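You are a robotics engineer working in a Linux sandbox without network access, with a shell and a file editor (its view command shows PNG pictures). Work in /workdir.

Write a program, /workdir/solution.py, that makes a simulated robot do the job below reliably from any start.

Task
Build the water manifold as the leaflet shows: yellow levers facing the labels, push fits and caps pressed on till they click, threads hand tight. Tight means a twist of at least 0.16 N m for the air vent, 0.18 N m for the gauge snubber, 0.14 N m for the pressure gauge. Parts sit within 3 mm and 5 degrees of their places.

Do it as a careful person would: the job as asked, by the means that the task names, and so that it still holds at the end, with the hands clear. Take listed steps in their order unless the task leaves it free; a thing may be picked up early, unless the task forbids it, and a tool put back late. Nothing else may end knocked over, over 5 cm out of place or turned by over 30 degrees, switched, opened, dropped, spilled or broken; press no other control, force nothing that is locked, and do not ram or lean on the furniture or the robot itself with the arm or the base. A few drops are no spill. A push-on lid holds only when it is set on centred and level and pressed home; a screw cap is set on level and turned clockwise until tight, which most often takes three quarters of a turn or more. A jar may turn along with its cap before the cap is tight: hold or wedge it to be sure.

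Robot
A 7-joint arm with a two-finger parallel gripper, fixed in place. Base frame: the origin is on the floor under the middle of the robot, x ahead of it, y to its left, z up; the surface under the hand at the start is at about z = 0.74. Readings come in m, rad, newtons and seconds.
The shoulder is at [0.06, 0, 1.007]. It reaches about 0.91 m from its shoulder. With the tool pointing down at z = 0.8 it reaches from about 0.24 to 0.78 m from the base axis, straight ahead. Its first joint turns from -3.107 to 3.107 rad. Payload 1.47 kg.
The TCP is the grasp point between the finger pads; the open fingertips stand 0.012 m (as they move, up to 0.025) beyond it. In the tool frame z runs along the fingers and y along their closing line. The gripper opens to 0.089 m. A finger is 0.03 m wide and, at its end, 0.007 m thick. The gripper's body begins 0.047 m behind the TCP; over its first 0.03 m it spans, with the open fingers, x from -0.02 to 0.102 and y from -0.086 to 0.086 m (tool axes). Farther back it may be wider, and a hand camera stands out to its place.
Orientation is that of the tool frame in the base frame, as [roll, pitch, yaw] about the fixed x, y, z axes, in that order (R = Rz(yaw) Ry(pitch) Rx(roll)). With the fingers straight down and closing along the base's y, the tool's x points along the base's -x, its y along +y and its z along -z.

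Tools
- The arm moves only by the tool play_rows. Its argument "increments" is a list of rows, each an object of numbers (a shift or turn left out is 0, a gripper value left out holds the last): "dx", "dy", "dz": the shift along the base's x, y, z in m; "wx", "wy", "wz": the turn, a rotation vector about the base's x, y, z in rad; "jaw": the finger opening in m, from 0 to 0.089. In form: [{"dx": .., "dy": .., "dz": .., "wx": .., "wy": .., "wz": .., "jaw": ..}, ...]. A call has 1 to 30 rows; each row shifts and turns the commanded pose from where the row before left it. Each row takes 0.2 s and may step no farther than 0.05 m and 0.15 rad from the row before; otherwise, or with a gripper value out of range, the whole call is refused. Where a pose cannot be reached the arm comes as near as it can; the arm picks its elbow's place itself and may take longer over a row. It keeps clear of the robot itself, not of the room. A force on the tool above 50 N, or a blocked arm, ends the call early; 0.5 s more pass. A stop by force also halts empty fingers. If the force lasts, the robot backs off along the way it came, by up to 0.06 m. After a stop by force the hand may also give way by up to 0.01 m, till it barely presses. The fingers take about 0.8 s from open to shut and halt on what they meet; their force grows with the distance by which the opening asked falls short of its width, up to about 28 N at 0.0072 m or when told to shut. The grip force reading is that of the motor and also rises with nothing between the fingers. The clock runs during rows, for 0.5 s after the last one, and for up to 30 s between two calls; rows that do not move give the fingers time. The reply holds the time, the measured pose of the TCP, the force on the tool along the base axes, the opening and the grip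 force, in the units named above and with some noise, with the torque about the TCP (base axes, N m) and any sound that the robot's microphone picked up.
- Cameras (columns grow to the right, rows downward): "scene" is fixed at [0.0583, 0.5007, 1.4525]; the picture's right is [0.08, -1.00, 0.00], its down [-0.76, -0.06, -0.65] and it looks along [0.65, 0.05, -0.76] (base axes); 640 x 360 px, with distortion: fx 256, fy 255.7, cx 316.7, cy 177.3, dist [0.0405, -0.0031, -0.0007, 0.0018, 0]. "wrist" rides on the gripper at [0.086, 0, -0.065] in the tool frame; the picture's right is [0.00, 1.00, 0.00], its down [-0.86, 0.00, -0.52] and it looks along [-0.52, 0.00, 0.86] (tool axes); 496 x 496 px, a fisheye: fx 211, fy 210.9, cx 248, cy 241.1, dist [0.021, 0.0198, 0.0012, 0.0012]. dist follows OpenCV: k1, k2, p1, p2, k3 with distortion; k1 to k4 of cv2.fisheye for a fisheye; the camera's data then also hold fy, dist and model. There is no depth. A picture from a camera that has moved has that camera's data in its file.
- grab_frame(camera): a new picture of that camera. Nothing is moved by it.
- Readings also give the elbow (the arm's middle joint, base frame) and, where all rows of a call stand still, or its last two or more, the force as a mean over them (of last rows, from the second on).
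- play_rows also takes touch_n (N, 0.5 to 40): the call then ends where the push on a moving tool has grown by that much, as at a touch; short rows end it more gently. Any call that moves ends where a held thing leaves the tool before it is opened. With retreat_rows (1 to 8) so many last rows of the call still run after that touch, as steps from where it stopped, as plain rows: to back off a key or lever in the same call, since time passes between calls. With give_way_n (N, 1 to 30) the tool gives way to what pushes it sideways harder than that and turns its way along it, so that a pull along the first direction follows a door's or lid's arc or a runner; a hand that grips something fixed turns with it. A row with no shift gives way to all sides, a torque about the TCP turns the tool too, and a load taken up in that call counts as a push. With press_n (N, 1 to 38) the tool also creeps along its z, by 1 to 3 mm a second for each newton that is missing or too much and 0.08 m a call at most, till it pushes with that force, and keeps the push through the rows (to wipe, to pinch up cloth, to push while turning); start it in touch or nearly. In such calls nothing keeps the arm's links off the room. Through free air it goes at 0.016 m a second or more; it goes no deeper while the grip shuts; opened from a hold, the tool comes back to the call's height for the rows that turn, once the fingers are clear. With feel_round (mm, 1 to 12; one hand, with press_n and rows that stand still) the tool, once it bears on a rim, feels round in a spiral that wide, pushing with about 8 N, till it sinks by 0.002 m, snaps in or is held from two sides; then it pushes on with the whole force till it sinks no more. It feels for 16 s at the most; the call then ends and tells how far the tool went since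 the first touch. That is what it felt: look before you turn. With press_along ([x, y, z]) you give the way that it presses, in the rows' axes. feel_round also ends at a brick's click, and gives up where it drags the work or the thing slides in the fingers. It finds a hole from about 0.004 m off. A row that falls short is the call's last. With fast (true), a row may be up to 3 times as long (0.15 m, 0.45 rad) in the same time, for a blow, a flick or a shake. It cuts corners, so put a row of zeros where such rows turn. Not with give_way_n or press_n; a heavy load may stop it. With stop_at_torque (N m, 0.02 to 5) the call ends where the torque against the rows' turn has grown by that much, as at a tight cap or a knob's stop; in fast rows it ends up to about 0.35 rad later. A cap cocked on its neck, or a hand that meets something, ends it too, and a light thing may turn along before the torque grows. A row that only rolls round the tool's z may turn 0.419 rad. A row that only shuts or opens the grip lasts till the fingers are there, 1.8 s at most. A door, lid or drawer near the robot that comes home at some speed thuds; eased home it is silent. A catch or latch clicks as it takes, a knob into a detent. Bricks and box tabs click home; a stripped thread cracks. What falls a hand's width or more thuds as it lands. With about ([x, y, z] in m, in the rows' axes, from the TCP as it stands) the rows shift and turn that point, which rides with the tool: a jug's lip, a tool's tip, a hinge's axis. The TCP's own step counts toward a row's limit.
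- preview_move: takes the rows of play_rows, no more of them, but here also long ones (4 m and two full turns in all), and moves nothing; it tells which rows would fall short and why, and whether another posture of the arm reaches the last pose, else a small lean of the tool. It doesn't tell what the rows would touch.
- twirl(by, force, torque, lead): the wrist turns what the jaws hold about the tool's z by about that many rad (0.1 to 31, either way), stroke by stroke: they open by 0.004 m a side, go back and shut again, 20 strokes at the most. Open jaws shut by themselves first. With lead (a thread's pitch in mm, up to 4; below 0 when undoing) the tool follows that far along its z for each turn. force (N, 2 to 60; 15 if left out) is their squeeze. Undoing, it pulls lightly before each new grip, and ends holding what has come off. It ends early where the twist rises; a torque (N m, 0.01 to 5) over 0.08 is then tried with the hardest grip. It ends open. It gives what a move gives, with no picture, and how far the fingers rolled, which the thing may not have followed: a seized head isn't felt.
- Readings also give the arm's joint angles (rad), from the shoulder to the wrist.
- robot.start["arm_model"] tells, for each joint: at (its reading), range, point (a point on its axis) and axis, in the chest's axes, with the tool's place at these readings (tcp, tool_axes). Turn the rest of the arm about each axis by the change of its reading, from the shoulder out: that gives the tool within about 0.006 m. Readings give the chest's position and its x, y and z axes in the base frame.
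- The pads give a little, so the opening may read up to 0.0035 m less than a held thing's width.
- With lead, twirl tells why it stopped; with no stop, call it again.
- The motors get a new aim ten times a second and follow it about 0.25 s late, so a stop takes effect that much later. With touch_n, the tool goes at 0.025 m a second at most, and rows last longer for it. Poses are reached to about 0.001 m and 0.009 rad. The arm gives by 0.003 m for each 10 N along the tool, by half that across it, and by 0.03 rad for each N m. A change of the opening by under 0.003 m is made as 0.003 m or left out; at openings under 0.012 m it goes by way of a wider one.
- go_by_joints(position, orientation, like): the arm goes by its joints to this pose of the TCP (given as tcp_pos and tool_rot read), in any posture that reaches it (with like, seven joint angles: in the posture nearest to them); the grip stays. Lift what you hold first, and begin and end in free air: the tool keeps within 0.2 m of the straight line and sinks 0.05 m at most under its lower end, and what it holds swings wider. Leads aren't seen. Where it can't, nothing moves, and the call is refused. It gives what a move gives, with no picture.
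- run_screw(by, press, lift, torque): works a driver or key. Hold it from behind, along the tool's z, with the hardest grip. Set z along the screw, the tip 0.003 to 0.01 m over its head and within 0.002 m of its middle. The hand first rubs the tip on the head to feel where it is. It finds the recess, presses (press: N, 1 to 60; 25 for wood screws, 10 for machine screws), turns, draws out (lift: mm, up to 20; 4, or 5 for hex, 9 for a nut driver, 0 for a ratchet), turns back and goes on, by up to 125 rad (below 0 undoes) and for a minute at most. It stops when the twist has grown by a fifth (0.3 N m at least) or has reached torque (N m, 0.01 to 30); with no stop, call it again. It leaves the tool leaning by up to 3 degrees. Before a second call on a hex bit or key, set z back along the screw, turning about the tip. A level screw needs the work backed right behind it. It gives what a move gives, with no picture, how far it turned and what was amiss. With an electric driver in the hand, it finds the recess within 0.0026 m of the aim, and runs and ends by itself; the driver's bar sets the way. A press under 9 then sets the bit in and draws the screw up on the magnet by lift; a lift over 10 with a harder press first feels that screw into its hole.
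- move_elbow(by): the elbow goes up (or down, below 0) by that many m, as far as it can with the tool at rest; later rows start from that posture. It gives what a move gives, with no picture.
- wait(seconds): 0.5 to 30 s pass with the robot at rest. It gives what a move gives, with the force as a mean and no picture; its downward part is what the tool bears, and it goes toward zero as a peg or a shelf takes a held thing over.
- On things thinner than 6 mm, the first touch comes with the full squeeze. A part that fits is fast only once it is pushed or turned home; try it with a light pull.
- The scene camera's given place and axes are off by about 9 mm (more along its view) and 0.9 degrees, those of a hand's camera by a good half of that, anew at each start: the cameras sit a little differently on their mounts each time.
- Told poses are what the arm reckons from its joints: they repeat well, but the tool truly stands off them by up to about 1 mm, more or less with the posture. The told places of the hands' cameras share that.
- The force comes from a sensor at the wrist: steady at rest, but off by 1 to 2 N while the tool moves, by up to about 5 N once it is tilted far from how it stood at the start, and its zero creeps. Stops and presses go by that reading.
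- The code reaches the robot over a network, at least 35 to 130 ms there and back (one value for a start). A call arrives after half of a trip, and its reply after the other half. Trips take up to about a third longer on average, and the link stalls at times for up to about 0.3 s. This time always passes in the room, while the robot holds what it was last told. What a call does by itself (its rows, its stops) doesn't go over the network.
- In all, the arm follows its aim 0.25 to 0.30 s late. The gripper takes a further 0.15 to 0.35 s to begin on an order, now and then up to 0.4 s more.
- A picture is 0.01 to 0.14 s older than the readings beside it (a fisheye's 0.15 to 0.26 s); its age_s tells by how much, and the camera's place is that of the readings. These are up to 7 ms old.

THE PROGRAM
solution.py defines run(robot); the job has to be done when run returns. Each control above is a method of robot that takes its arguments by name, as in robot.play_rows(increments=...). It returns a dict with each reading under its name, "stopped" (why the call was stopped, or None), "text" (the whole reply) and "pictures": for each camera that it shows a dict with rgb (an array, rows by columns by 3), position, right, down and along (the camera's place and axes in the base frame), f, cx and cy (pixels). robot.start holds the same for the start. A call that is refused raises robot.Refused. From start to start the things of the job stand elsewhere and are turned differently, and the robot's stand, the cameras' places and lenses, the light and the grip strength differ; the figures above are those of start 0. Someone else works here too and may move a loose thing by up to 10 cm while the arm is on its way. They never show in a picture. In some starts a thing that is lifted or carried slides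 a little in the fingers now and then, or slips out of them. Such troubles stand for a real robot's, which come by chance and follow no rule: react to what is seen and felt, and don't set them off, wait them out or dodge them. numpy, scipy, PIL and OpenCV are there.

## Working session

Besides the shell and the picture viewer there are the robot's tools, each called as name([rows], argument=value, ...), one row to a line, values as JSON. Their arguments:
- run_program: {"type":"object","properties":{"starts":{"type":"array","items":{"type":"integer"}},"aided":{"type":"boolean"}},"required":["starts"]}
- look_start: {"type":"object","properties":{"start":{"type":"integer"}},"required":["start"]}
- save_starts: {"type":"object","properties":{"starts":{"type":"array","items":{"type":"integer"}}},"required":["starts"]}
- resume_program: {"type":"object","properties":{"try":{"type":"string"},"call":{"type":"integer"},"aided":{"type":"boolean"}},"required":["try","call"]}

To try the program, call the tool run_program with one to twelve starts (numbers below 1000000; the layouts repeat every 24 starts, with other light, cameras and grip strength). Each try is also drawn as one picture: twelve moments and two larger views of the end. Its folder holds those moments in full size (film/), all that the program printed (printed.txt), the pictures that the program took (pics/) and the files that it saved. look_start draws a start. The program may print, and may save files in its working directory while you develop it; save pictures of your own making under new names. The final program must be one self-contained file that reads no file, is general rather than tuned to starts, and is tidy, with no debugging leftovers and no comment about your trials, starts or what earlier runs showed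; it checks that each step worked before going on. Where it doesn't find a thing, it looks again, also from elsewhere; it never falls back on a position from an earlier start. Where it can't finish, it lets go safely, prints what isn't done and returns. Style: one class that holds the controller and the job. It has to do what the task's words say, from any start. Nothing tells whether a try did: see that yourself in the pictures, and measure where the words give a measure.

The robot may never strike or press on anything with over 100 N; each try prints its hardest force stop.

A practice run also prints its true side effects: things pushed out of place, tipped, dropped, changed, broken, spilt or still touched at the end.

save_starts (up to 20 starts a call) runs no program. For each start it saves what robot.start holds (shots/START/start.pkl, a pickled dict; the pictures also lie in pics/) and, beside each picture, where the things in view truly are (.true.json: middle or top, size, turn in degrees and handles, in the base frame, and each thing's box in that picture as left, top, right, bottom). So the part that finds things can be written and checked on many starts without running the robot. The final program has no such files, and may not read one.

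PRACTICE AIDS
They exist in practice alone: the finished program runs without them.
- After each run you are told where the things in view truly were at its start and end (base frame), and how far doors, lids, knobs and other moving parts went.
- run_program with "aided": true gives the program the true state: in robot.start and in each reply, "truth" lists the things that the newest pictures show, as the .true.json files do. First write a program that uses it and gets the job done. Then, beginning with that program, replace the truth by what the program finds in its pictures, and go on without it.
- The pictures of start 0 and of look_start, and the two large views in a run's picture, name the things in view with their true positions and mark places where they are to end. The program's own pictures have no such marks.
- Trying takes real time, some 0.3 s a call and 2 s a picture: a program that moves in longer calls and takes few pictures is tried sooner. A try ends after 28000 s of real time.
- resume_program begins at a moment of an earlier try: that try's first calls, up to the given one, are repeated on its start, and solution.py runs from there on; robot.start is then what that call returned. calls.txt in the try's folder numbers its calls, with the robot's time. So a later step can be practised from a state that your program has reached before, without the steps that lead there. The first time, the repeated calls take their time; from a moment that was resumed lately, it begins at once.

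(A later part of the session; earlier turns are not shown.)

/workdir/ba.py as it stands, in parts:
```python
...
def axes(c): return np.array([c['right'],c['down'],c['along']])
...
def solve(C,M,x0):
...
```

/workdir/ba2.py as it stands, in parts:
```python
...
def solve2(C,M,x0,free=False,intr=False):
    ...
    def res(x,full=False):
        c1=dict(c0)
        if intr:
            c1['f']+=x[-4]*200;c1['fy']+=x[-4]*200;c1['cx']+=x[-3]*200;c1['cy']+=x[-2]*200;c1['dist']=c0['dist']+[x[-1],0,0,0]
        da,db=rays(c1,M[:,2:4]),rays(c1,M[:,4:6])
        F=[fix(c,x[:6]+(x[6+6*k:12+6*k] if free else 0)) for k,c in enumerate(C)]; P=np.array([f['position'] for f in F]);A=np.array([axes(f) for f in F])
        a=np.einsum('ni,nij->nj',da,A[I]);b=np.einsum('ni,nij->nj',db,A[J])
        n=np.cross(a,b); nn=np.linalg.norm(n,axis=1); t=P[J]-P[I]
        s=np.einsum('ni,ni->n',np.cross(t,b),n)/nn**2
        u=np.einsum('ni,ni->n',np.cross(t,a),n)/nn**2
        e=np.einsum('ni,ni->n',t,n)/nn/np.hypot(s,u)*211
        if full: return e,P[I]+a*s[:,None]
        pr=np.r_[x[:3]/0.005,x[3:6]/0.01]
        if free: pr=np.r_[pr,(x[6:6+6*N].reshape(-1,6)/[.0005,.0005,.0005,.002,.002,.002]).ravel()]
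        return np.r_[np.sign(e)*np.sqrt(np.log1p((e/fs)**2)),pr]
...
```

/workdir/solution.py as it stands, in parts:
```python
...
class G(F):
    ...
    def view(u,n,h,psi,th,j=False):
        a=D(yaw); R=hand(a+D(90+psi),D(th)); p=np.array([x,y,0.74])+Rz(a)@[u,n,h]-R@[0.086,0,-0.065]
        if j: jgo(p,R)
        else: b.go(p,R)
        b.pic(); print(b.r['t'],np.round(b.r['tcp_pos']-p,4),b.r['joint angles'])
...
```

```bash
cd /workdir; tail -5 runs/016_start0/printed.txt | cut -c1-200 ; for d in runs/016*; do sed -n '2p;16p' $d/printed.txt | tr '\n' ' '; stat -c %y $d/log.pkl; done
```

```text
54.14606070518494
touch 65.9 base [532.6 310.6  34.8] e [ 0.6 -0.4 -0.2] F [0.4, 0.1, 0.7] T [-0.04, 0.07, 0.02] 0.0428 0.1 []
s 66.7 base [532.3 310.8  31.7] e [ 0.3 -0.2 -0.3] F [0.5, 0.0, 0.3] T [-0.02, 0.07, 0.04] 0.0428 0.0 []
s 67.5 base [532.5 311.   28.8] e [ 0.5  0.  -0.2] F [0.3, 0.1, 0.5] T [-0.04, 0.04, 0.02] 0.0428 0.0 []
s 68.3 base [532.4 311.   28.1] e [0.4 0.  2.1] F [-1.5, -0.7, 4.9] T [-0.09, 0.08, 0.04] 0.0432 0.3 []
0.59 0.64 0.46 -45.0 0.774 0.63 0.44 -45.0 54.14606070518494 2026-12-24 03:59:08.593360521 +0000
0.705 0.505 0.37 -45.0 0.791 0.48 0.375 -45.0 50.8 [ 0.      0.0005 -0.0002] [2.911, -1.002, -1.318, 2.354, -1.347, 1.272, 1.438] 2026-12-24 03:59:52.189358563 +0000
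0.687 0.385 0.605 0.0 0.65 0.38 0.6 0.0 42.78720688819885 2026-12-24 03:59:49.153358700 +0000
0.724 0.485 0.375 -45.0 0.769 0.48 0.375 -45.0 52.2 [-0.0003 -0.0002  0.0005] [2.908, -0.988, -1.318, 2.354, -1.34, 1.264, 1.428] 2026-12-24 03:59:04.277360715 +0000
0.598 0.53 0.535 -45.0 0.788 0.515 0.545 -45.0 45.02622413635254 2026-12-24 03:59:55.841358399 +0000
0.715 0.485 0.425 -45.0 0.668 0.485 0.445 -45.0 52.81622123718262 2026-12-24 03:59:05.385360665 +0000
0.666 0.7 -0.085 -90.0 0.807 0.7 -0.085 -90.0 48.326937437057495 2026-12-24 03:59:23.237359863 +0000
0.722 0.515 0.335 -45.0 0.76 0.51 0.335 -45.0 50.7 [-0.0004 -0.0001 -0.    ] [2.714, -1.061, -1.246, 2.457, -1.349, 1.279, 1.356] 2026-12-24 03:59:03.953360729 +0000
0.619 0.57 0.37 -45.0 0.732 0.555 0.375 -45.0 49.81835436820984 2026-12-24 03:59:29.541359580 +0000
0.655 0.525 0.345 -45.0 0.802 0.52 0.335 -45.0 52.5 [ 0.0012 -0.0003 -0.    ] [2.541, -0.723, -1.232, 2.471, -1.143, 0.955, 1.236] 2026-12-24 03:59:55.649358408 +0000
0.514 0.58 0.37 -50.0 0.816 0.555 0.37 -45.0 48.51219296455383 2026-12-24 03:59:32.105359465 +0000
0.724 0.52 0.475 -45.0 0.724 0.52 0.475 -45.0 47.13447570800781 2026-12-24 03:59:27.493359672 +0000
```

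```bash
cd /workdir; mkdir -p src; cat > src/a_head.py <<'E'
"""Builds the water manifold of the leaflet with a seven-joint arm and a wrist camera."""

import itertools
from types import SimpleNamespace as Record

import cv2
import numpy as np
from scipy.optimize import least_squares
from scipy.spatial.transform import Rotation

MM = 0.001
DEG = np.pi / 180
UP = np.array([0.0, 0.0, 1.0])
E
cat > src/b_geom.py <<'E'


def turn(angle):
    """The rotation about the vertical."""
    c, s = np.cos(angle), np.sin(angle)
    return np.array([[c, -s, 0.0], [s, c, 0.0], [0.0, 0.0, 1.0]])


def rotation(vector):
    return Rotation.from_rotvec(vector).as_matrix()


def rotation_vector(matrix):
    return Rotation.from_matrix(matrix).as_rotvec()


def wrap(angle):
    return (angle + np.pi) % (2 * np.pi) - np.pi


def unit(vectors):
    return vectors / (np.linalg.norm(vectors, axis=-1, keepdims=True) + 1e-12)


def project(view, points):
    """The pixels at which a view shows points of the base frame."""
    x, y, z = np.moveaxis((points - view.eye) @ view.axes.T, -1, 0)
    lens, k = view.lens, view.lens["dist"]
    if lens["model"] == "fisheye":
        r = np.hypot(x, y) + 1e-9
        t = np.arctan2(r, z)
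        scale = t * np.polyval([k[3], k[2], k[1], k[0], 1.0], t * t) / r
    else:
        z = np.maximum(z, 0.3 * np.hypot(x, y) + 1e-6)
        scale = np.polyval([k[4], k[1], k[0], 1.0], (x * x + y * y) / z**2) / z
    return np.stack([x * scale * lens["f"] + lens["cx"], y * scale * lens["fy"] + lens["cy"]], -1)


def fisheye_rays(lens, pixels):
    """The directions of pixels in the axes of a fisheye camera."""
    xy = (pixels - [lens["cx"], lens["cy"]]) / [lens["f"], lens["fy"]]
    angles = np.linspace(0.0, 1.5, 600)
    radii = angles * np.polyval([*lens["dist"][3::-1], 1.0], angles**2)
    t = np.interp(np.linalg.norm(xy, axis=-1), radii, angles)[..., None]
    return np.concatenate([unit(xy) * np.sin(t), np.cos(t)], -1)


def sample(image, pixels):
    """The values of an image at pixels given as rows by columns by 2; zero outside it."""
    return cv2.remap(image, pixels.astype(np.float32), None, cv2.INTER_LINEAR)


def blur(image, sigma):
    return cv2.GaussianBlur(image, (0, 0), sigma)


def tones(rgb):
    """Log brightness, red against green and blue against green."""
    r, g, b = np.moveaxis(np.log(rgb.astype(np.float32) + 10), -1, 0)
    return np.stack([(r + g + b) / 3, r - g, b - g], -1)


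def edge_tensor(rgb):
    """Per pixel, the products of the x and y slopes of brightness and colour."""
    r, g, b = np.moveaxis(blur(rgb.astype(np.float32), 0.7), -1, 0)
    grey = (r + g + b) / 3
    dy, dx = np.gradient(np.dstack([grey, 1.5 * (r - g), 1.5 * (b - g)]), axis=(0, 1))
    tensor = np.dstack([(dx * dx).sum(2), 2 * (dx * dy).sum(2), (dy * dy).sum(2)])
    return tensor / (blur(grey, 5)[..., None] + 15) ** 2
E
cat > data.py <<'E'
import pickle,numpy as np,glob
STARTS=[0,25,26,27,28,29,30,31,32,33,34,35]
def load(k): return pickle.load(open(f'/workdir/runs/016_start{k}/log.pkl','rb'))
def truth(L):
    T={}
    for r in L+[L[0]['start']]:
        for t in r['truth']: T[t['name'],tuple(t['centre'])]=t
    return list(T.values())
E
python3 -c "
from data import *
import cv2
ims=[]
for k in STARTS:
    L=load(k); T=truth(L); print(k,len(T),sorted({t['name'] for t in T})); 
    if k==0: print({a:b for a,b in L[0]['pictures']['wrist'].items() if a!='rgb'})
    ims.append(np.median([r['pictures']['wrist']['rgb'] for r in L],0)[::2,::2,::-1])
cv2.imwrite('v/a.png',np.vstack([np.hstack(ims[:6]),np.hstack(ims[6:])]))
" | cut -c1-420
```

```text
0 16 ['blue riser', 'label bar', 'push-fit valve', 'red riser', 'test cap']
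{'position': array([0.5843, 0.4038, 1.16  ]), 'right': array([ 7.092e-01, -7.050e-01, -2.000e-04]), 'down': array([-0.705 , -0.7092,  0.0045]), 'along': array([-0.0033, -0.003 , -1.    ]), 'f': 211.0, 'cx': 248.0, 'cy': 241.1, 'fy': 210.9, 'dist': array([0.021 , 0.0198, 0.0012, 0.0012]), 'model': 'fisheye', 'age_s': 0.225}
25 16 ['blue riser', 'label bar', 'push-fit valve', 'red riser', 'test cap']
26 16 ['blue riser', 'label bar', 'push-fit valve', 'red riser', 'test cap']
27 16 ['blue riser', 'label bar', 'push-fit valve', 'red riser', 'test cap']
28 16 ['blue riser', 'label bar', 'push-fit valve', 'red riser', 'test cap']
29 16 ['blue riser', 'label bar', 'push-fit valve', 'red riser', 'test cap']
30 16 ['blue riser', 'label bar', 'push-fit valve', 'red riser', 'test cap']
31 16 ['blue riser', 'label bar', 'push-fit valve', 'red riser', 'test cap']
32 16 ['blue riser', 'label bar', 'push-fit valve', 'red riser', 'test cap']
33 16 ['blue riser', 'label bar', 'push-fit valve', 'red riser', 'test cap']
34 16 ['blue riser', 'label bar', 'push-fit valve', 'red riser', 'test cap']
35 16 ['blue riser', 'label bar', 'push-fit valve', 'red riser', 'test cap'][ WARN:0@1.093] global loadsave.cpp:1063 imwrite_ Unsupported depth image for selected encoder is fallbacked to CV_8U.
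```

View /workdir/v/a.png

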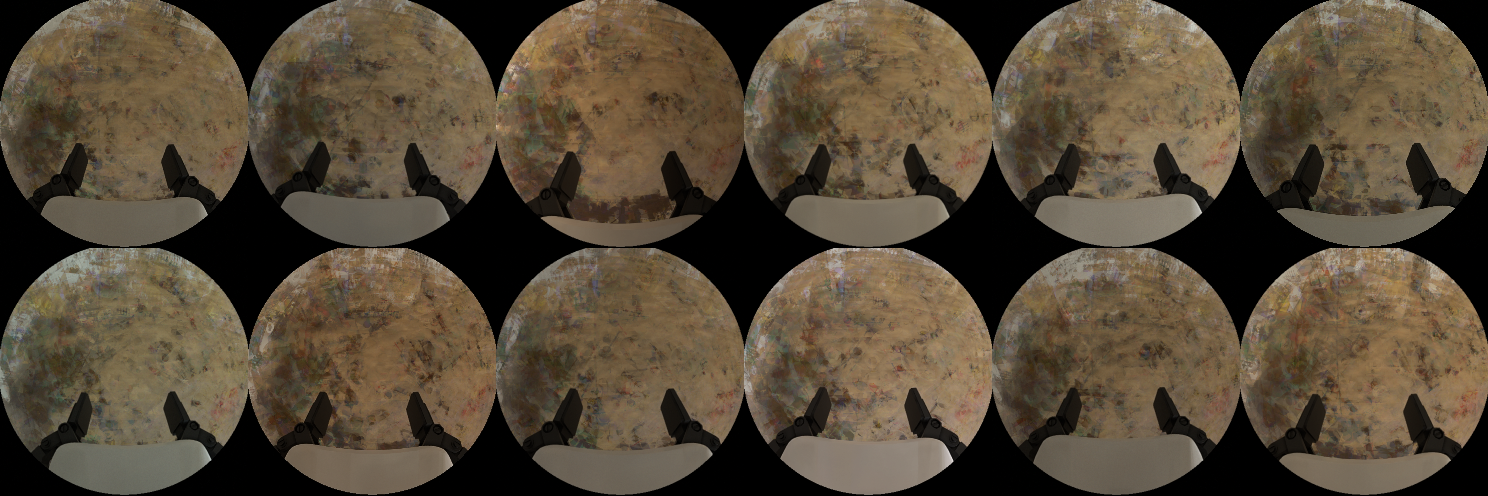

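```bash
cd /workdir; cat > src/c_shapes.py <<'E'


def drum_outline(drums, eye, step=1.5 * MM):
    """Points and tangents of the edges that a stack of coaxial drums shows to an eye."""
    toward = np.arctan2(eye[1], eye[0])
    points, tangents = [], []
    for radius, low, high in drums:
        angles = toward + np.linspace(0, 2 * np.pi, int(2 * np.pi * radius / step), endpoint=False)
        ring = np.c_[np.cos(angles), np.sin(angles), 0 * angles]
        for height in (low, high):
            points.append(radius * ring + height * UP)
            tangents.append(np.cross(UP, ring))
        heights = np.arange(low + step / 2, high, step)[:, None]
        for side in (-1, 1):
            angle = toward + side * np.arccos(min(1.0, radius / (np.hypot(*eye[:2]) + 1e-9)))
            points.append(radius * turn(angle)[:, 0] + heights * UP)
            tangents.append(np.ones_like(heights) * UP)
    points, tangents = np.vstack(points), np.vstack(tangents)
    seen = ~hidden_by_drums(points, eye, drums)
    return points[seen], tangents[seen]


def hidden_by_drums(points, eye, drums):
    sight = points[:, None] + unit(eye - points)[:, None] * np.geomspace(0.8 * MM, 0.08, 16)[:, None]
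    radius, height = np.hypot(sight[..., :1], sight[..., 1:2]), sight[..., 2:]
    return ((radius < drums[:, 0] - 0.2 * MM) & (height > drums[:, 1] - 1e-5) & (height < drums[:, 2])).any((1, 2))


def fit_outline(sights, moves, ranges, levels=3):
    """Search the mix of small moves that best lays an outline on the edges in some views.

    sights holds (view, points, tangents); moves(points) gives the shift of the points for a unit
    of each move. Returns the amounts of the moves and the mean edge strength there.
    """
    prepared = []
    for view, points, tangents in sights:
        pixels = project(view, points)
        clear = sample(view.mask, pixels[None])[0] > 0.99 if len(points) else []
        if not np.any(clear):
            continue
        points, tangents, pixels = points[clear], tangents[clear], pixels[clear]
        nx, ny = unit(project(view, points + 1e-5 * tangents) - pixels).T[::-1] * [[1], [-1]]
        slopes = [(project(view, points + 1e-4 * move) - pixels) / 1e-4 for move in moves(points)]
        prepared.append((view, pixels, np.array(slopes), np.c_[nx * nx, nx * ny, ny * ny].astype(np.float32)))
    best, spans = np.zeros(len(ranges)), np.array(ranges, float)
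    if not prepared:
        return best, 0.0
    count = {1: 25, 2: 17, 3: 9}.get(len(ranges), 5)
    for _ in range(levels):
        trials = best + spans * np.array(list(itertools.product(np.linspace(-1, 1, count), repeat=len(ranges))))
        total = 0.0
        for view, pixels, slopes, normals in prepared:
            tensor = sample(view.edges, pixels + np.tensordot(trials, slopes, 1))
            strength = np.sqrt(np.maximum(np.einsum("tpk,pk->tp", tensor, normals), 0))
            total = total + (strength / (strength + 0.15)).sum(1)
        best, spans = trials[total.argmax()], spans * 2.5 / (count - 1)
    return best, total.max() / sum(len(pixels) for _, pixels, _, _ in prepared)


def peak_offset(surface):
    """Where a correlation surface peaks, from its middle; None if it has no clear peak."""
    _, top, _, (x, y) = cv2.minMaxLoc(surface)
    if top < 0.8 or min(x, y) == 0 or max(x, y) == len(surface) - 1:
        return None
    w = surface[y - 1:y + 2, x - 1:x + 2]
    mixed = (w[2, 2] + w[0, 0] - w[0, 2] - w[2, 0]) / 4
    bend = -np.array([[w[1, 2] + w[1, 0] - 2 * top, mixed], [mixed, w[2, 1] + w[0, 1] - 2 * top]])
    if np.linalg.eigvalsh(bend)[0] < 0.02:
        return None
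    return np.linalg.solve(bend, [(w[1, 2] - w[1, 0]) / 2, (w[2, 1] - w[0, 1]) / 2]) + [x, y] - len(surface) // 2
E
cat > src/d_class.py <<'E'


class Fitter:
    """The controller and the job."""
E
cat > src/f_see.py <<'E'

    # ---- Cameras ----

    def make_view(self, picture):
        rows, columns = np.indices(picture["rgb"].shape[:2])
        clear = np.ones(rows.shape, bool)
        if picture["model"] == "fisheye":
            aside = abs(columns - picture["cx"])
            clear = (np.hypot(aside, rows - picture["cy"]) < 232) & (rows < 365) & ((rows < 272) | (aside < 50))
        view = Record(lens=picture, eye=np.array(picture["position"]), mask=clear.astype(np.float32),
                      axes=np.array([picture["right"], picture["down"], picture["along"]]),
                      tones=tones(picture["rgb"]), edges=edge_tensor(picture["rgb"]))
        view.told = view.eye, view.axes
        if picture["model"] == "fisheye":
            view.eye, view.axes = self.remounted(view, self.mount)
        return view

    @staticmethod
    def remounted(view, mount):
        """A wrist view's eye and axes, given the error of the camera's mount."""
        eye, axes = view.told
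        return eye + mount[:3] @ axes, rotation(mount[3:]) @ axes

    def bench_grid(self, step, height=0.0, area=BENCH):
        """A level grid of points over the bench, with its rows along the manifold."""
        along, across = np.meshgrid(np.arange(*area[:2], step), np.arange(*area[2:], step))
        return self.on_bench(np.dstack([along, across, np.full_like(along, height)]))

    def on_bench(self, points):
        """From the manifold's frame to the base frame."""
        return self.origin + np.asarray(points) @ turn(self.yaw).T

    def match_views(self, views):
        """Spots of the bench seen in two views: both views' numbers and both pixels."""
        step, patch, slack = 1.1 * MM, 8, 12
        grid = self.bench_grid(step, 3 * MM)
        flats = []
        for view in views:
            pixels = project(view, grid)
            flat = sample(view.tones[..., 0], pixels)
            clear = (sample(view.mask, pixels) > 0.99) & (np.linalg.norm(grid - view.eye, axis=2) < 0.42)
            clear = cv2.erode(clear.astype(np.uint8), np.ones((2 * (patch + slack) + 1,) * 2), borderValue=0)
            flats.append((blur(flat, 0.7) - blur(flat, 5), clear))
        matches = []
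        for (i, (first, clear_i)), (j, (second, clear_j)) in itertools.combinations(enumerate(flats), 2):
            corners = cv2.goodFeaturesToTrack(first, 150, 0.002, 9, mask=clear_i & clear_j, blockSize=7)
            for x, y in [] if corners is None else corners[:, 0].astype(int):
                a, b = patch, patch + slack
                offset = peak_offset(cv2.matchTemplate(second[y - b:y + b + 1, x - b:x + b + 1],
                                                       first[y - a:y + a + 1, x - a:x + a + 1], cv2.TM_CCOEFF_NORMED))
                if offset is not None:
                    twin = grid[y, x] + turn(self.yaw)[:, :2] @ offset * step
                    matches.append([i, j, *project(views[i], grid[y, x]), *project(views[j], twin)])
        return np.array(matches).reshape(-1, 6)

    def calibrate(self, views):
        """Find how the wrist camera truly sits, and the bench's height, from overlapping views."""
        def triangulate(mount):
            eyes, axes = map(np.array, zip(*(self.remounted(view, mount) for view in views)))
            a, b = np.einsum("ni,nij->nj", rays[0], axes[first]), np.einsum("ni,nij->nj", rays[1], axes[second])
            normal, base = np.cross(a, b), eyes[second] - eyes[first]
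            size = np.linalg.norm(normal, axis=1)
            s, t = ((np.cross(base, ray) * normal).sum(1) / size**2 for ray in (b, a))
            miss = (base * normal).sum(1) / size / np.hypot(s, t) * views[0].lens["f"]
            return miss, eyes[first, 2] + a[:, 2] * s

        def misfit(mount, softness):
            miss = triangulate(mount)[0] / softness
            return np.r_[np.sign(miss) * np.sqrt(np.log1p(miss**2)), mount / np.repeat([0.005, 0.01], 3)]

        for _ in range(2):
            matches = self.match_views(views)
            if len(matches) < 100:
                raise Trouble("the views of the bench don't match")
            first, second = matches[:, :2].T.astype(int)
            rays = [fisheye_rays(views[0].lens, matches[:, k:k + 2]) for k in (2, 4)]
            for softness in (1.5, 0.5):
                self.mount = least_squares(misfit, self.mount, args=(softness,), x_scale=MM, max_nfev=12).x
            for view in views:
                view.eye, view.axes = self.remounted(view, self.mount)
        miss, heights = triangulate(self.mount)
        heights = heights[abs(miss) < 0.5]
        levels = self.origin[2] + np.arange(-12, 12, 0.1) * MM
        self.origin[2] = levels[np.exp(-((heights - levels[:, None]) / MM) ** 2).sum(1).argmax()]
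        self.dbg = len(matches), np.median(abs(miss))

    # ---- Finding the manifold ----

    def spot_manifold(self, view):
        """Roughly place the manifold by its copper pipe and its red and blue clamps."""
        step = 5 * MM
        x, y = np.meshgrid(*[np.arange(-1.0, 1.0, step)] * 2)
        grid = np.dstack([x + self.shoulder[0], y + self.shoulder[1], np.full_like(x, self.origin[2] + 0.042)])
        pixels = project(view, grid)
        colour = sample(view.tones[..., 1:] - np.median(view.tones[view.mask > 0], 0)[1:], pixels)
        in_reach = (abs(np.hypot(x, y) - 0.62) < 0.27) & (sample(view.mask, pixels) > 0.99)
        in_reach &= unit(grid - view.eye) @ view.axes[2] > 0.45
        offsets = np.dstack(np.meshgrid(*[np.arange(-37, 38) * step] * 2))
        best = (0.0, None, None)
        for yaw in np.arange(0, 360, 5) * DEG:
            facing = in_reach & (abs(wrap(yaw + np.pi / 2 - np.arctan2(y, x))) < 70 * DEG)
            if not facing.any():
                continue
            along, across = np.moveaxis(offsets @ turn(yaw)[:2, :2], -1, 0)
            pattern = np.zeros((*along.shape, 2), np.float32)
            pattern[(abs(across) < 0.014) & (abs(along) < 0.17)] = 0.35, -0.25
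            for middle, tint in CLAMPS:
                pattern[(abs(along - middle) < 0.007) & (abs(across) < 0.017)] = tint
            window = ((abs(across) < 0.035) & (abs(along) < 0.175)).astype(np.float32)
            pattern = blur(pattern, 0.8)
            pattern = (pattern - pattern[window > 0].mean(0)) * window[..., None]
            match = sum(cv2.filter2D(colour[..., k], -1, pattern[..., k]) for k in (0, 1))
            spread = (cv2.filter2D((colour**2).sum(2), -1, window)
                      - (cv2.filter2D(colour, -1, window) ** 2).sum(2) / window.sum())
            score = facing * match / np.linalg.norm(pattern) / np.sqrt(spread + 0.002 * window.sum())
            if score.max() > best[0]:
                best = score.max(), grid.reshape(-1, 3)[score.argmax(), :2], yaw
        return best

    def fit_manifold(self, views):
        """Place the manifold exactly by the outlines of its stubs and ports."""
        def moves(points):
            axes = turn(self.yaw)
            return axes[:, 0], axes[:, 1], np.cross(UP, points - self.origin) / 0.165

        for span in (8 * MM, 3 * MM, 1 * MM):
            sights = []
            for along, drums in [(u, STUB) for u in STUBS] + [(u, PORT) for u in (HOT_PORT, COLD_PORT)]:
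                foot = self.on_bench([along, 0, 0])
                for view in sorted(views, key=lambda v: np.linalg.norm(v.eye - foot))[:6]:
                    points, tangents = drum_outline(drums, view.eye - foot)
                    sights.append((view, points + foot, tangents))
            (along, across, twist), strength = fit_outline(sights, moves, [span] * 3, 2)
            self.origin, self.yaw = self.on_bench([along, across, 0]), self.yaw + twist / 0.165
        return strength
E
cat >> src/a_head.py <<'E'

# The manifold's frame: x from the hot end to the cold end, y away from the labels, z up from the bench.
BENCH = (-0.40, 0.40, -0.38, 0.22)
HOT_PORT, COLD_PORT = -0.165, 0.165
STUBS = -0.103 + 0.05 * np.arange(5)
CLAMPS = ((-0.135, (0.8, 0.3)), (-0.076, (0.8, 0.3)), (0.0205, (-0.6, 0.8)), (0.128, (-0.6, 0.8)))

# Shapes are stacks of drums: radius, lower and upper height.
STUB = MM * np.array([(10.2, 50, 57.5), (7.9, 57.5, 76.5)])
PORT = MM * np.array([(11.4, 50, 58), (7.9, 58, 68.5)])


class Trouble(Exception):
    """A step can't be done as planned."""
E
cat > dev.py <<'E'
import glob,time,sys,pickle
exec(compile(''.join(open(f).read() for f in sorted(glob.glob('/workdir/src/*.py'))),'job','exec'))
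from data import *
np.set_printoptions(suppress=True,linewidth=200,precision=3)
def blank():
    f=object.__new__(Fitter); f.mount=np.zeros(6); f.origin=np.array([0,0,.74]); f.shoulder=np.array([.06,0,1.007]); return f
def ready(k):
    L=load(k); f=blank(); f.mount,f.origin,f.yaw=pickle.load(open(f'/workdir/cal/{k}.pkl','rb'))
    return f,[f.make_view(r['pictures']['wrist']) for r in L],truth(L)
E
mkdir -p cal; cat > t5.py <<'E'
from dev import *
for k in STARTS:
    L=load(k); f=blank(); t=time.time()
    s0=f.spot_manifold(f.make_view(L[0]['start']['pictures']['scene']))
    V=[f.make_view(r['pictures']['wrist']) for r in L]
    s,f.origin[:2],f.yaw=f.spot_manifold(V[0]); t1=time.time()
    f.calibrate(V); t2=time.time()
    _,f.origin[:2],f.yaw=f.spot_manifold(V[0]); o=f.origin.copy()
    e=f.fit_manifold(V)
    print(k,'%.2f %.2f'%(s0[0],s),np.round(f.mount*1e3,1),f.dbg[0],'%.2f'%f.dbg[1],np.round(f.origin*1e3,1),np.round((f.origin-o)[:2]*1e3),'%.2f %.2f'%(f.yaw/DEG,e),'t %.0f %.0f %.0f'%(t1-t,t2-t1,time.time()-t2))
    pickle.dump((f.mount,f.origin,f.yaw),open(f'cal/{k}.pkl','wb'))
E
python3 t5.py
```

```text
0 0.60 0.77 [ 0.2 -1.7 -2.4  2.9  5.3 12.9] 943 0.19 [624.9 442.8 740.9] [-0.  3.] 314.95 0.45 t 7 2 3
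25 0.70 0.79 [ 7.6 -1.  -2.9 -1.3  5.2  6.3] 957 0.25 [482.9 373.1 740.3] [-2.  3.] 315.03 0.43 t 8 2 4
26 0.68 0.65 [-0.5 -6.5 10.2 -1.3 -0.8 -2.1] 1064 0.21 [378.3 604.  740. ] [-2. -1.] 0.03 0.44 t 8 3 4
27 0.72 0.77 [ 2.3 -2.4 -4.4  5.  -1.2 -5.6] 779 0.25 [482.8 373.1 740.5] [-2.  3.] 315.00 0.41 t 8 3 4
28 0.60 0.79 [-1.8 -1.6 -3.3 -1.5 -9.2 -1.6] 936 0.23 [519.1 549.1 740.1] [-1.  4.] 314.97 0.43 t 7 2 4
29 0.72 0.67 [ -0.4   1.4  11.1  -4.1  -1.9 -13. ] 876 0.19 [481.4 443.5 740.3] [1. 3.] 315.08 0.46 t 8 3 4
30 0.66 0.81 [-3.8 -2.8 -7.  -2.7  1.3 -5.2] 990 0.21 [705.5 -78.8 740.1] [1. 1.] 269.97 0.43 t 8 2 4
31 0.73 0.76 [ 4.1 -1.1 -1.2 -3.2 -2.5 -2.2] 1042 0.20 [517.3 337.6 740. ] [-3.  3.] 315.08 0.45 t 8 2 4
32 0.61 0.73 [-2.5  3.5  4.2 -8.  -6.3  3.2] 983 0.24 [553.5 374.4 740.1] [-1. -1.] 315.11 0.42 t 7 2 3
33 0.66 0.80 [ 1.9  3.  -3.6 -3.2  7.6  9. ] 1022 0.19 [516.9 337.9 739.8] [-3.  3.] 315.08 0.43 t 8 3 4
34 0.51 0.82 [-0.4  2.8 -7.4 -7.   4.3 -4.8] 904 0.24 [553.5 372.8 740.1] [-2.  3.] 315.00 0.42 t 8 2 3
35 0.72 0.72 [-0.3 -2.6  5.1  1.  -2.6 -1.5] 1025 0.21 [518.5 478.8 740.5] [-2.  4.] 315.05 0.42 t 8 2 4
```

```bash
cd /workdir; cat > t6.py <<'E'
from dev import *
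import warnings; warnings.simplefilter('ignore')
ims=[]
for k in (26,31,34):
    f,V,T=ready(k); row=[]
    for h in (0.0,0.021):
        g=f.bench_grid(1.1*MM,h); S=[]
        for v in V:
            px=project(v,g); t=sample(v.tones,px); ok=(sample(v.mask,px)>.99)&(unit(v.eye-g)[...,2]>0.6)
            t[~ok]=np.nan; S.append(t)
        m=np.nanmedian(S,0); l=np.dstack([m[...,1],0*m[...,1],m[...,2]]); l=l-l.mean(2,keepdims=True)+m[...,:1]
        row.append(np.nan_to_num(np.clip((np.exp(l)-10)*1.2,0,255))[::-1,:,::-1].astype(np.uint8))
    ims.append(np.hstack(row))
cv2.imwrite('v/a.png',np.vstack(ims))
E
python3 t6.py
```

```text
(no output)
```

View /workdir/v/a.png

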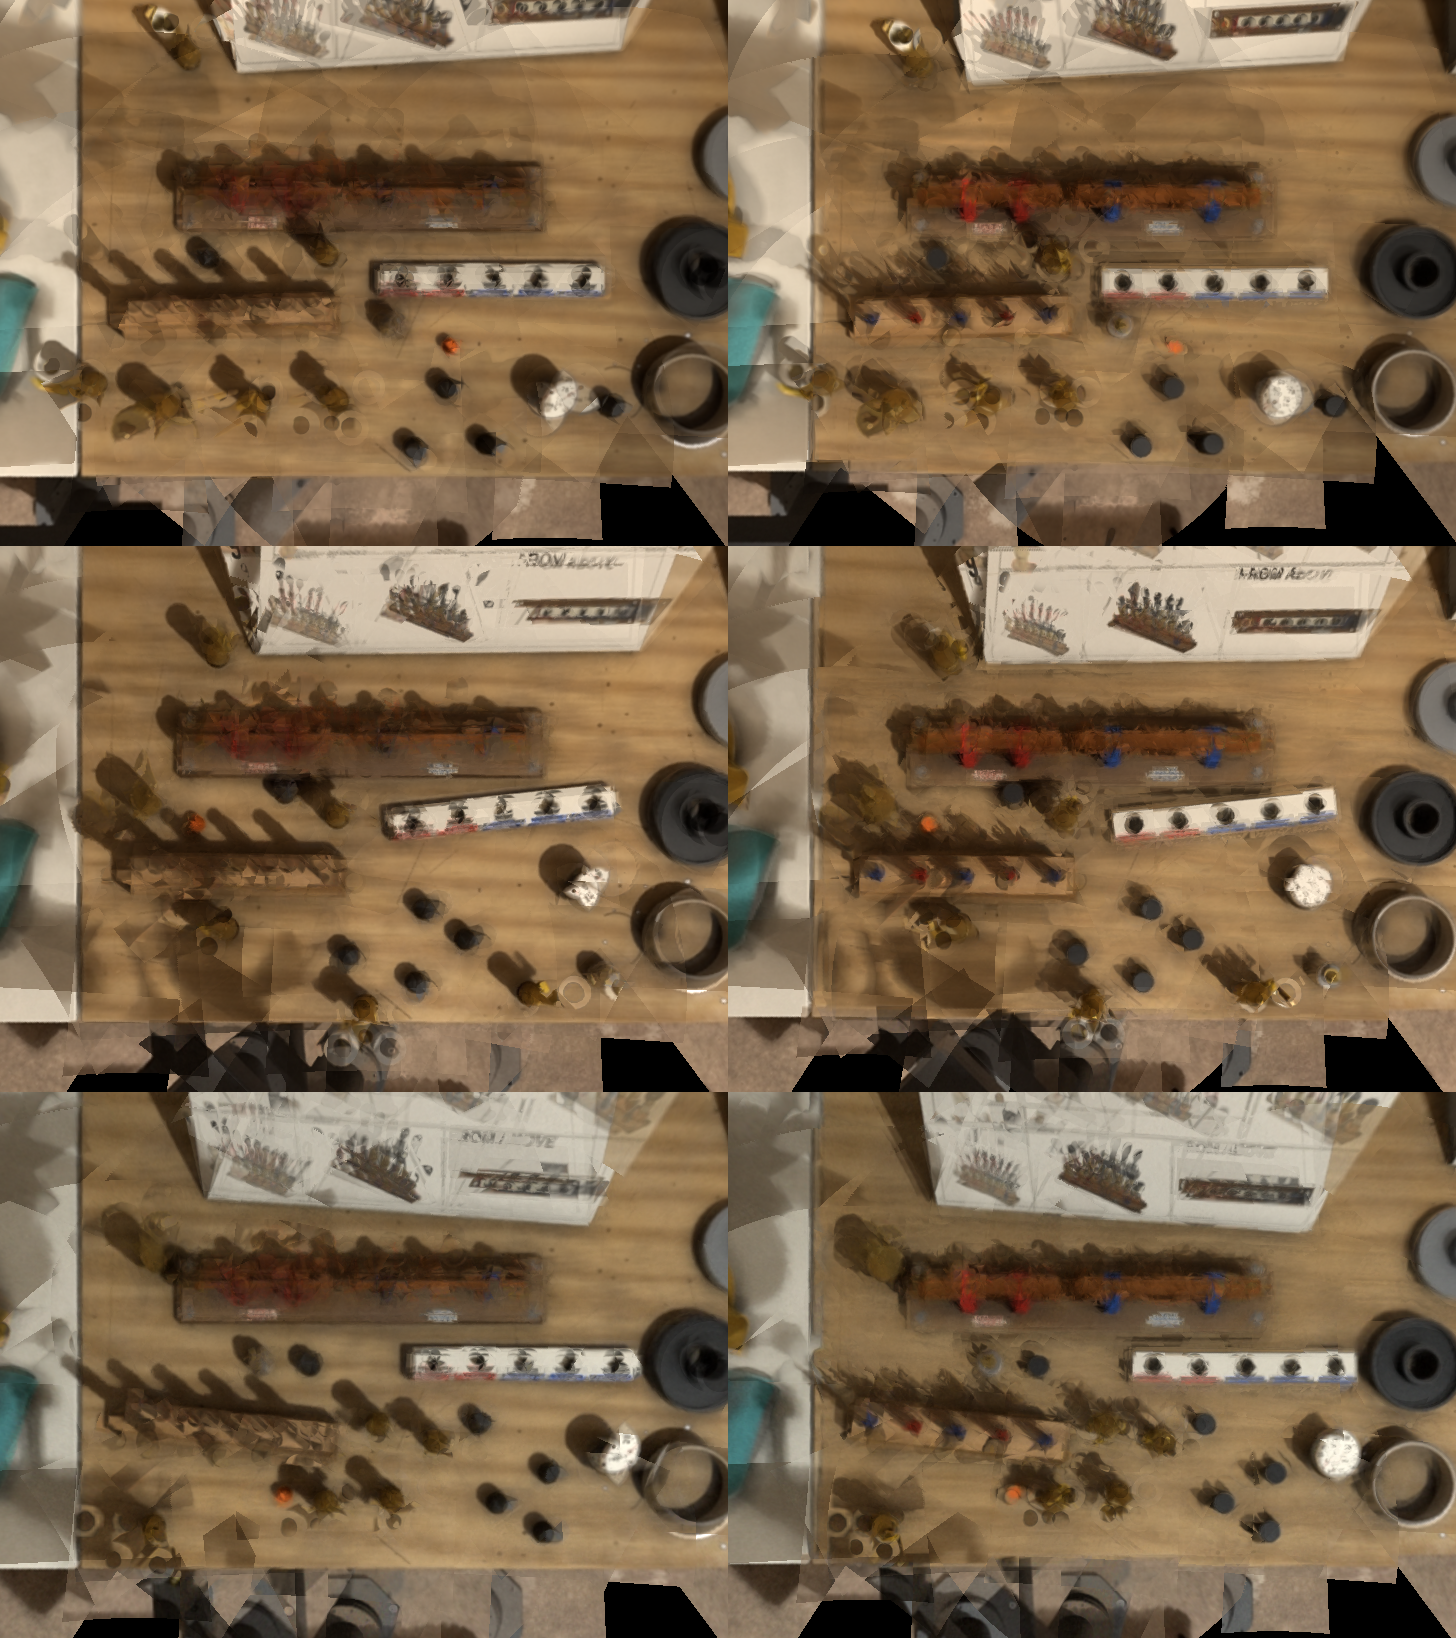

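```bash
cd /workdir; cat > t7.py <<'E'
from dev import *
import warnings; warnings.simplefilter('ignore')
def med(V,P):
    S=[]
    for v in V:
        px=project(v,P[None]); t=sample(v.tones,px)[0]; ok=(sample(v.mask,px)[0]>.99)&(unit(v.eye-P)[...,2]>0.6); t[~ok]=np.nan; S.append(t)
    return np.nanmedian(S,0)
def ring(p,r0,r1,z):
    a=np.linspace(0,6.28,24); return np.vstack([np.c_[p[0]+r*MM*np.cos(a),p[1]+r*MM*np.sin(a),0*a+.74+z*MM] for r in np.linspace(r0,r1,3)])
R={}
for k in STARTS:
    f,V,T=ready(k); wood=np.nanmedian(med(V,f.bench_grid(0.01,0,(-.3,.3,-.29,.08)).reshape(-1,3)),0); print(k,wood,end=' ')
    for t in T:
        p=np.array(t['centre'][:2]); a=(t['yaw']-90)*DEG; d=np.array([np.cos(a),np.sin(a)])
        Z={'test cap':[(0,10,21)],'push-fit valve':[(10,12.5,60),(0,6,60),(0,4,20)],'red riser':[(0,5,110),(0,3,55),(0,3,35)],'blue riser':[(0,3,55),(0,3,35)],'label bar':[(12,14,14),(0,7,14)]}[t['name']]
        if 'valve' in t['name']:
            p=p-0.0045*d; R.setdefault('lever',[]).append(np.nanmean(med(V,ring(p+0.0205*d,0,1,52)),0)-wood)
        for z in Z: R.setdefault((t['name'],z),[]).append(np.nanmean(med(V,ring(p,*z)),0)-wood)
print()
for k,v in R.items(): print(k,np.mean(v,0),np.std(v,0),np.min(v,0),np.max(v,0))
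E
python3 t7.py
```

```text
0 [ 4.533  0.181 -0.348] 25 [ 4.398  0.173 -0.315] 26 [ 4.506  0.25  -0.389] 27 [ 4.495  0.198 -0.36 ] 28 [ 4.658  0.169 -0.326] 29 [ 4.542  0.169 -0.348] 30 [ 4.633  0.116 -0.312] 31 [ 4.461  0.25  -0.382] 32 [ 4.489  0.188 -0.326] 33 [ 4.676  0.2   -0.299] 34 [ 4.472  0.197 -0.339] 35 [ 4.64   0.221 -0.367] 
('label bar', (12, 14, 14)) [ 0.609 -0.202  0.33 ] [0.065 0.007 0.01 ] [ 0.521 -0.215  0.316] [ 0.725 -0.187  0.346]
('label bar', (0, 7, 14)) [-0.8   -0.101  0.151] [0.082 0.01  0.014] [-0.905 -0.119  0.137] [-0.595 -0.086  0.175]
lever [-0.105  0.022 -0.797] [0.216 0.03  0.163] [-0.546 -0.034 -1.136] [ 0.289  0.093 -0.345]
('push-fit valve', (10, 12.5, 60)) [ 0.534 -0.149  0.233] [0.176 0.021 0.026] [-0.076 -0.182  0.137] [ 0.798 -0.077  0.274]
('push-fit valve', (0, 6, 60)) [-1.281  0.118 -0.179] [0.22  0.048 0.074] [-1.772 -0.029 -0.392] [-0.404  0.255  0.045]
('push-fit valve', (0, 4, 20)) [-0.607  0.104 -0.414] [0.189 0.034 0.08 ] [-1.114  0.034 -0.624] [-0.202  0.174 -0.27 ]
('red riser', (0, 5, 110)) [-0.154  0.006 -0.232] [0.076 0.011 0.018] [-0.361 -0.008 -0.272] [-0.051  0.035 -0.206]
('red riser', (0, 3, 55)) [-0.686  0.821  0.019] [0.13  0.088 0.048] [-0.877  0.556 -0.178] [-0.42   0.925  0.069]
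('red riser', (0, 3, 35)) [-0.688  0.777  0.04 ] [0.101 0.118 0.023] [-0.908  0.275 -0.016] [-0.538  0.888  0.083]
('test cap', (0, 10, 21)) [-0.493 -0.17   0.289] [0.193 0.019 0.023] [-1.037 -0.198  0.196] [ 0.115 -0.092  0.325]
('blue riser', (0, 3, 55)) [-0.608 -0.37   0.704] [0.104 0.09  0.089] [-0.783 -0.54   0.502] [-0.371 -0.198  0.841]
('blue riser', (0, 3, 35)) [-0.623 -0.369  0.73 ] [0.128 0.07  0.06 ] [-0.997 -0.517  0.573] [-0.402 -0.235  0.845]
```

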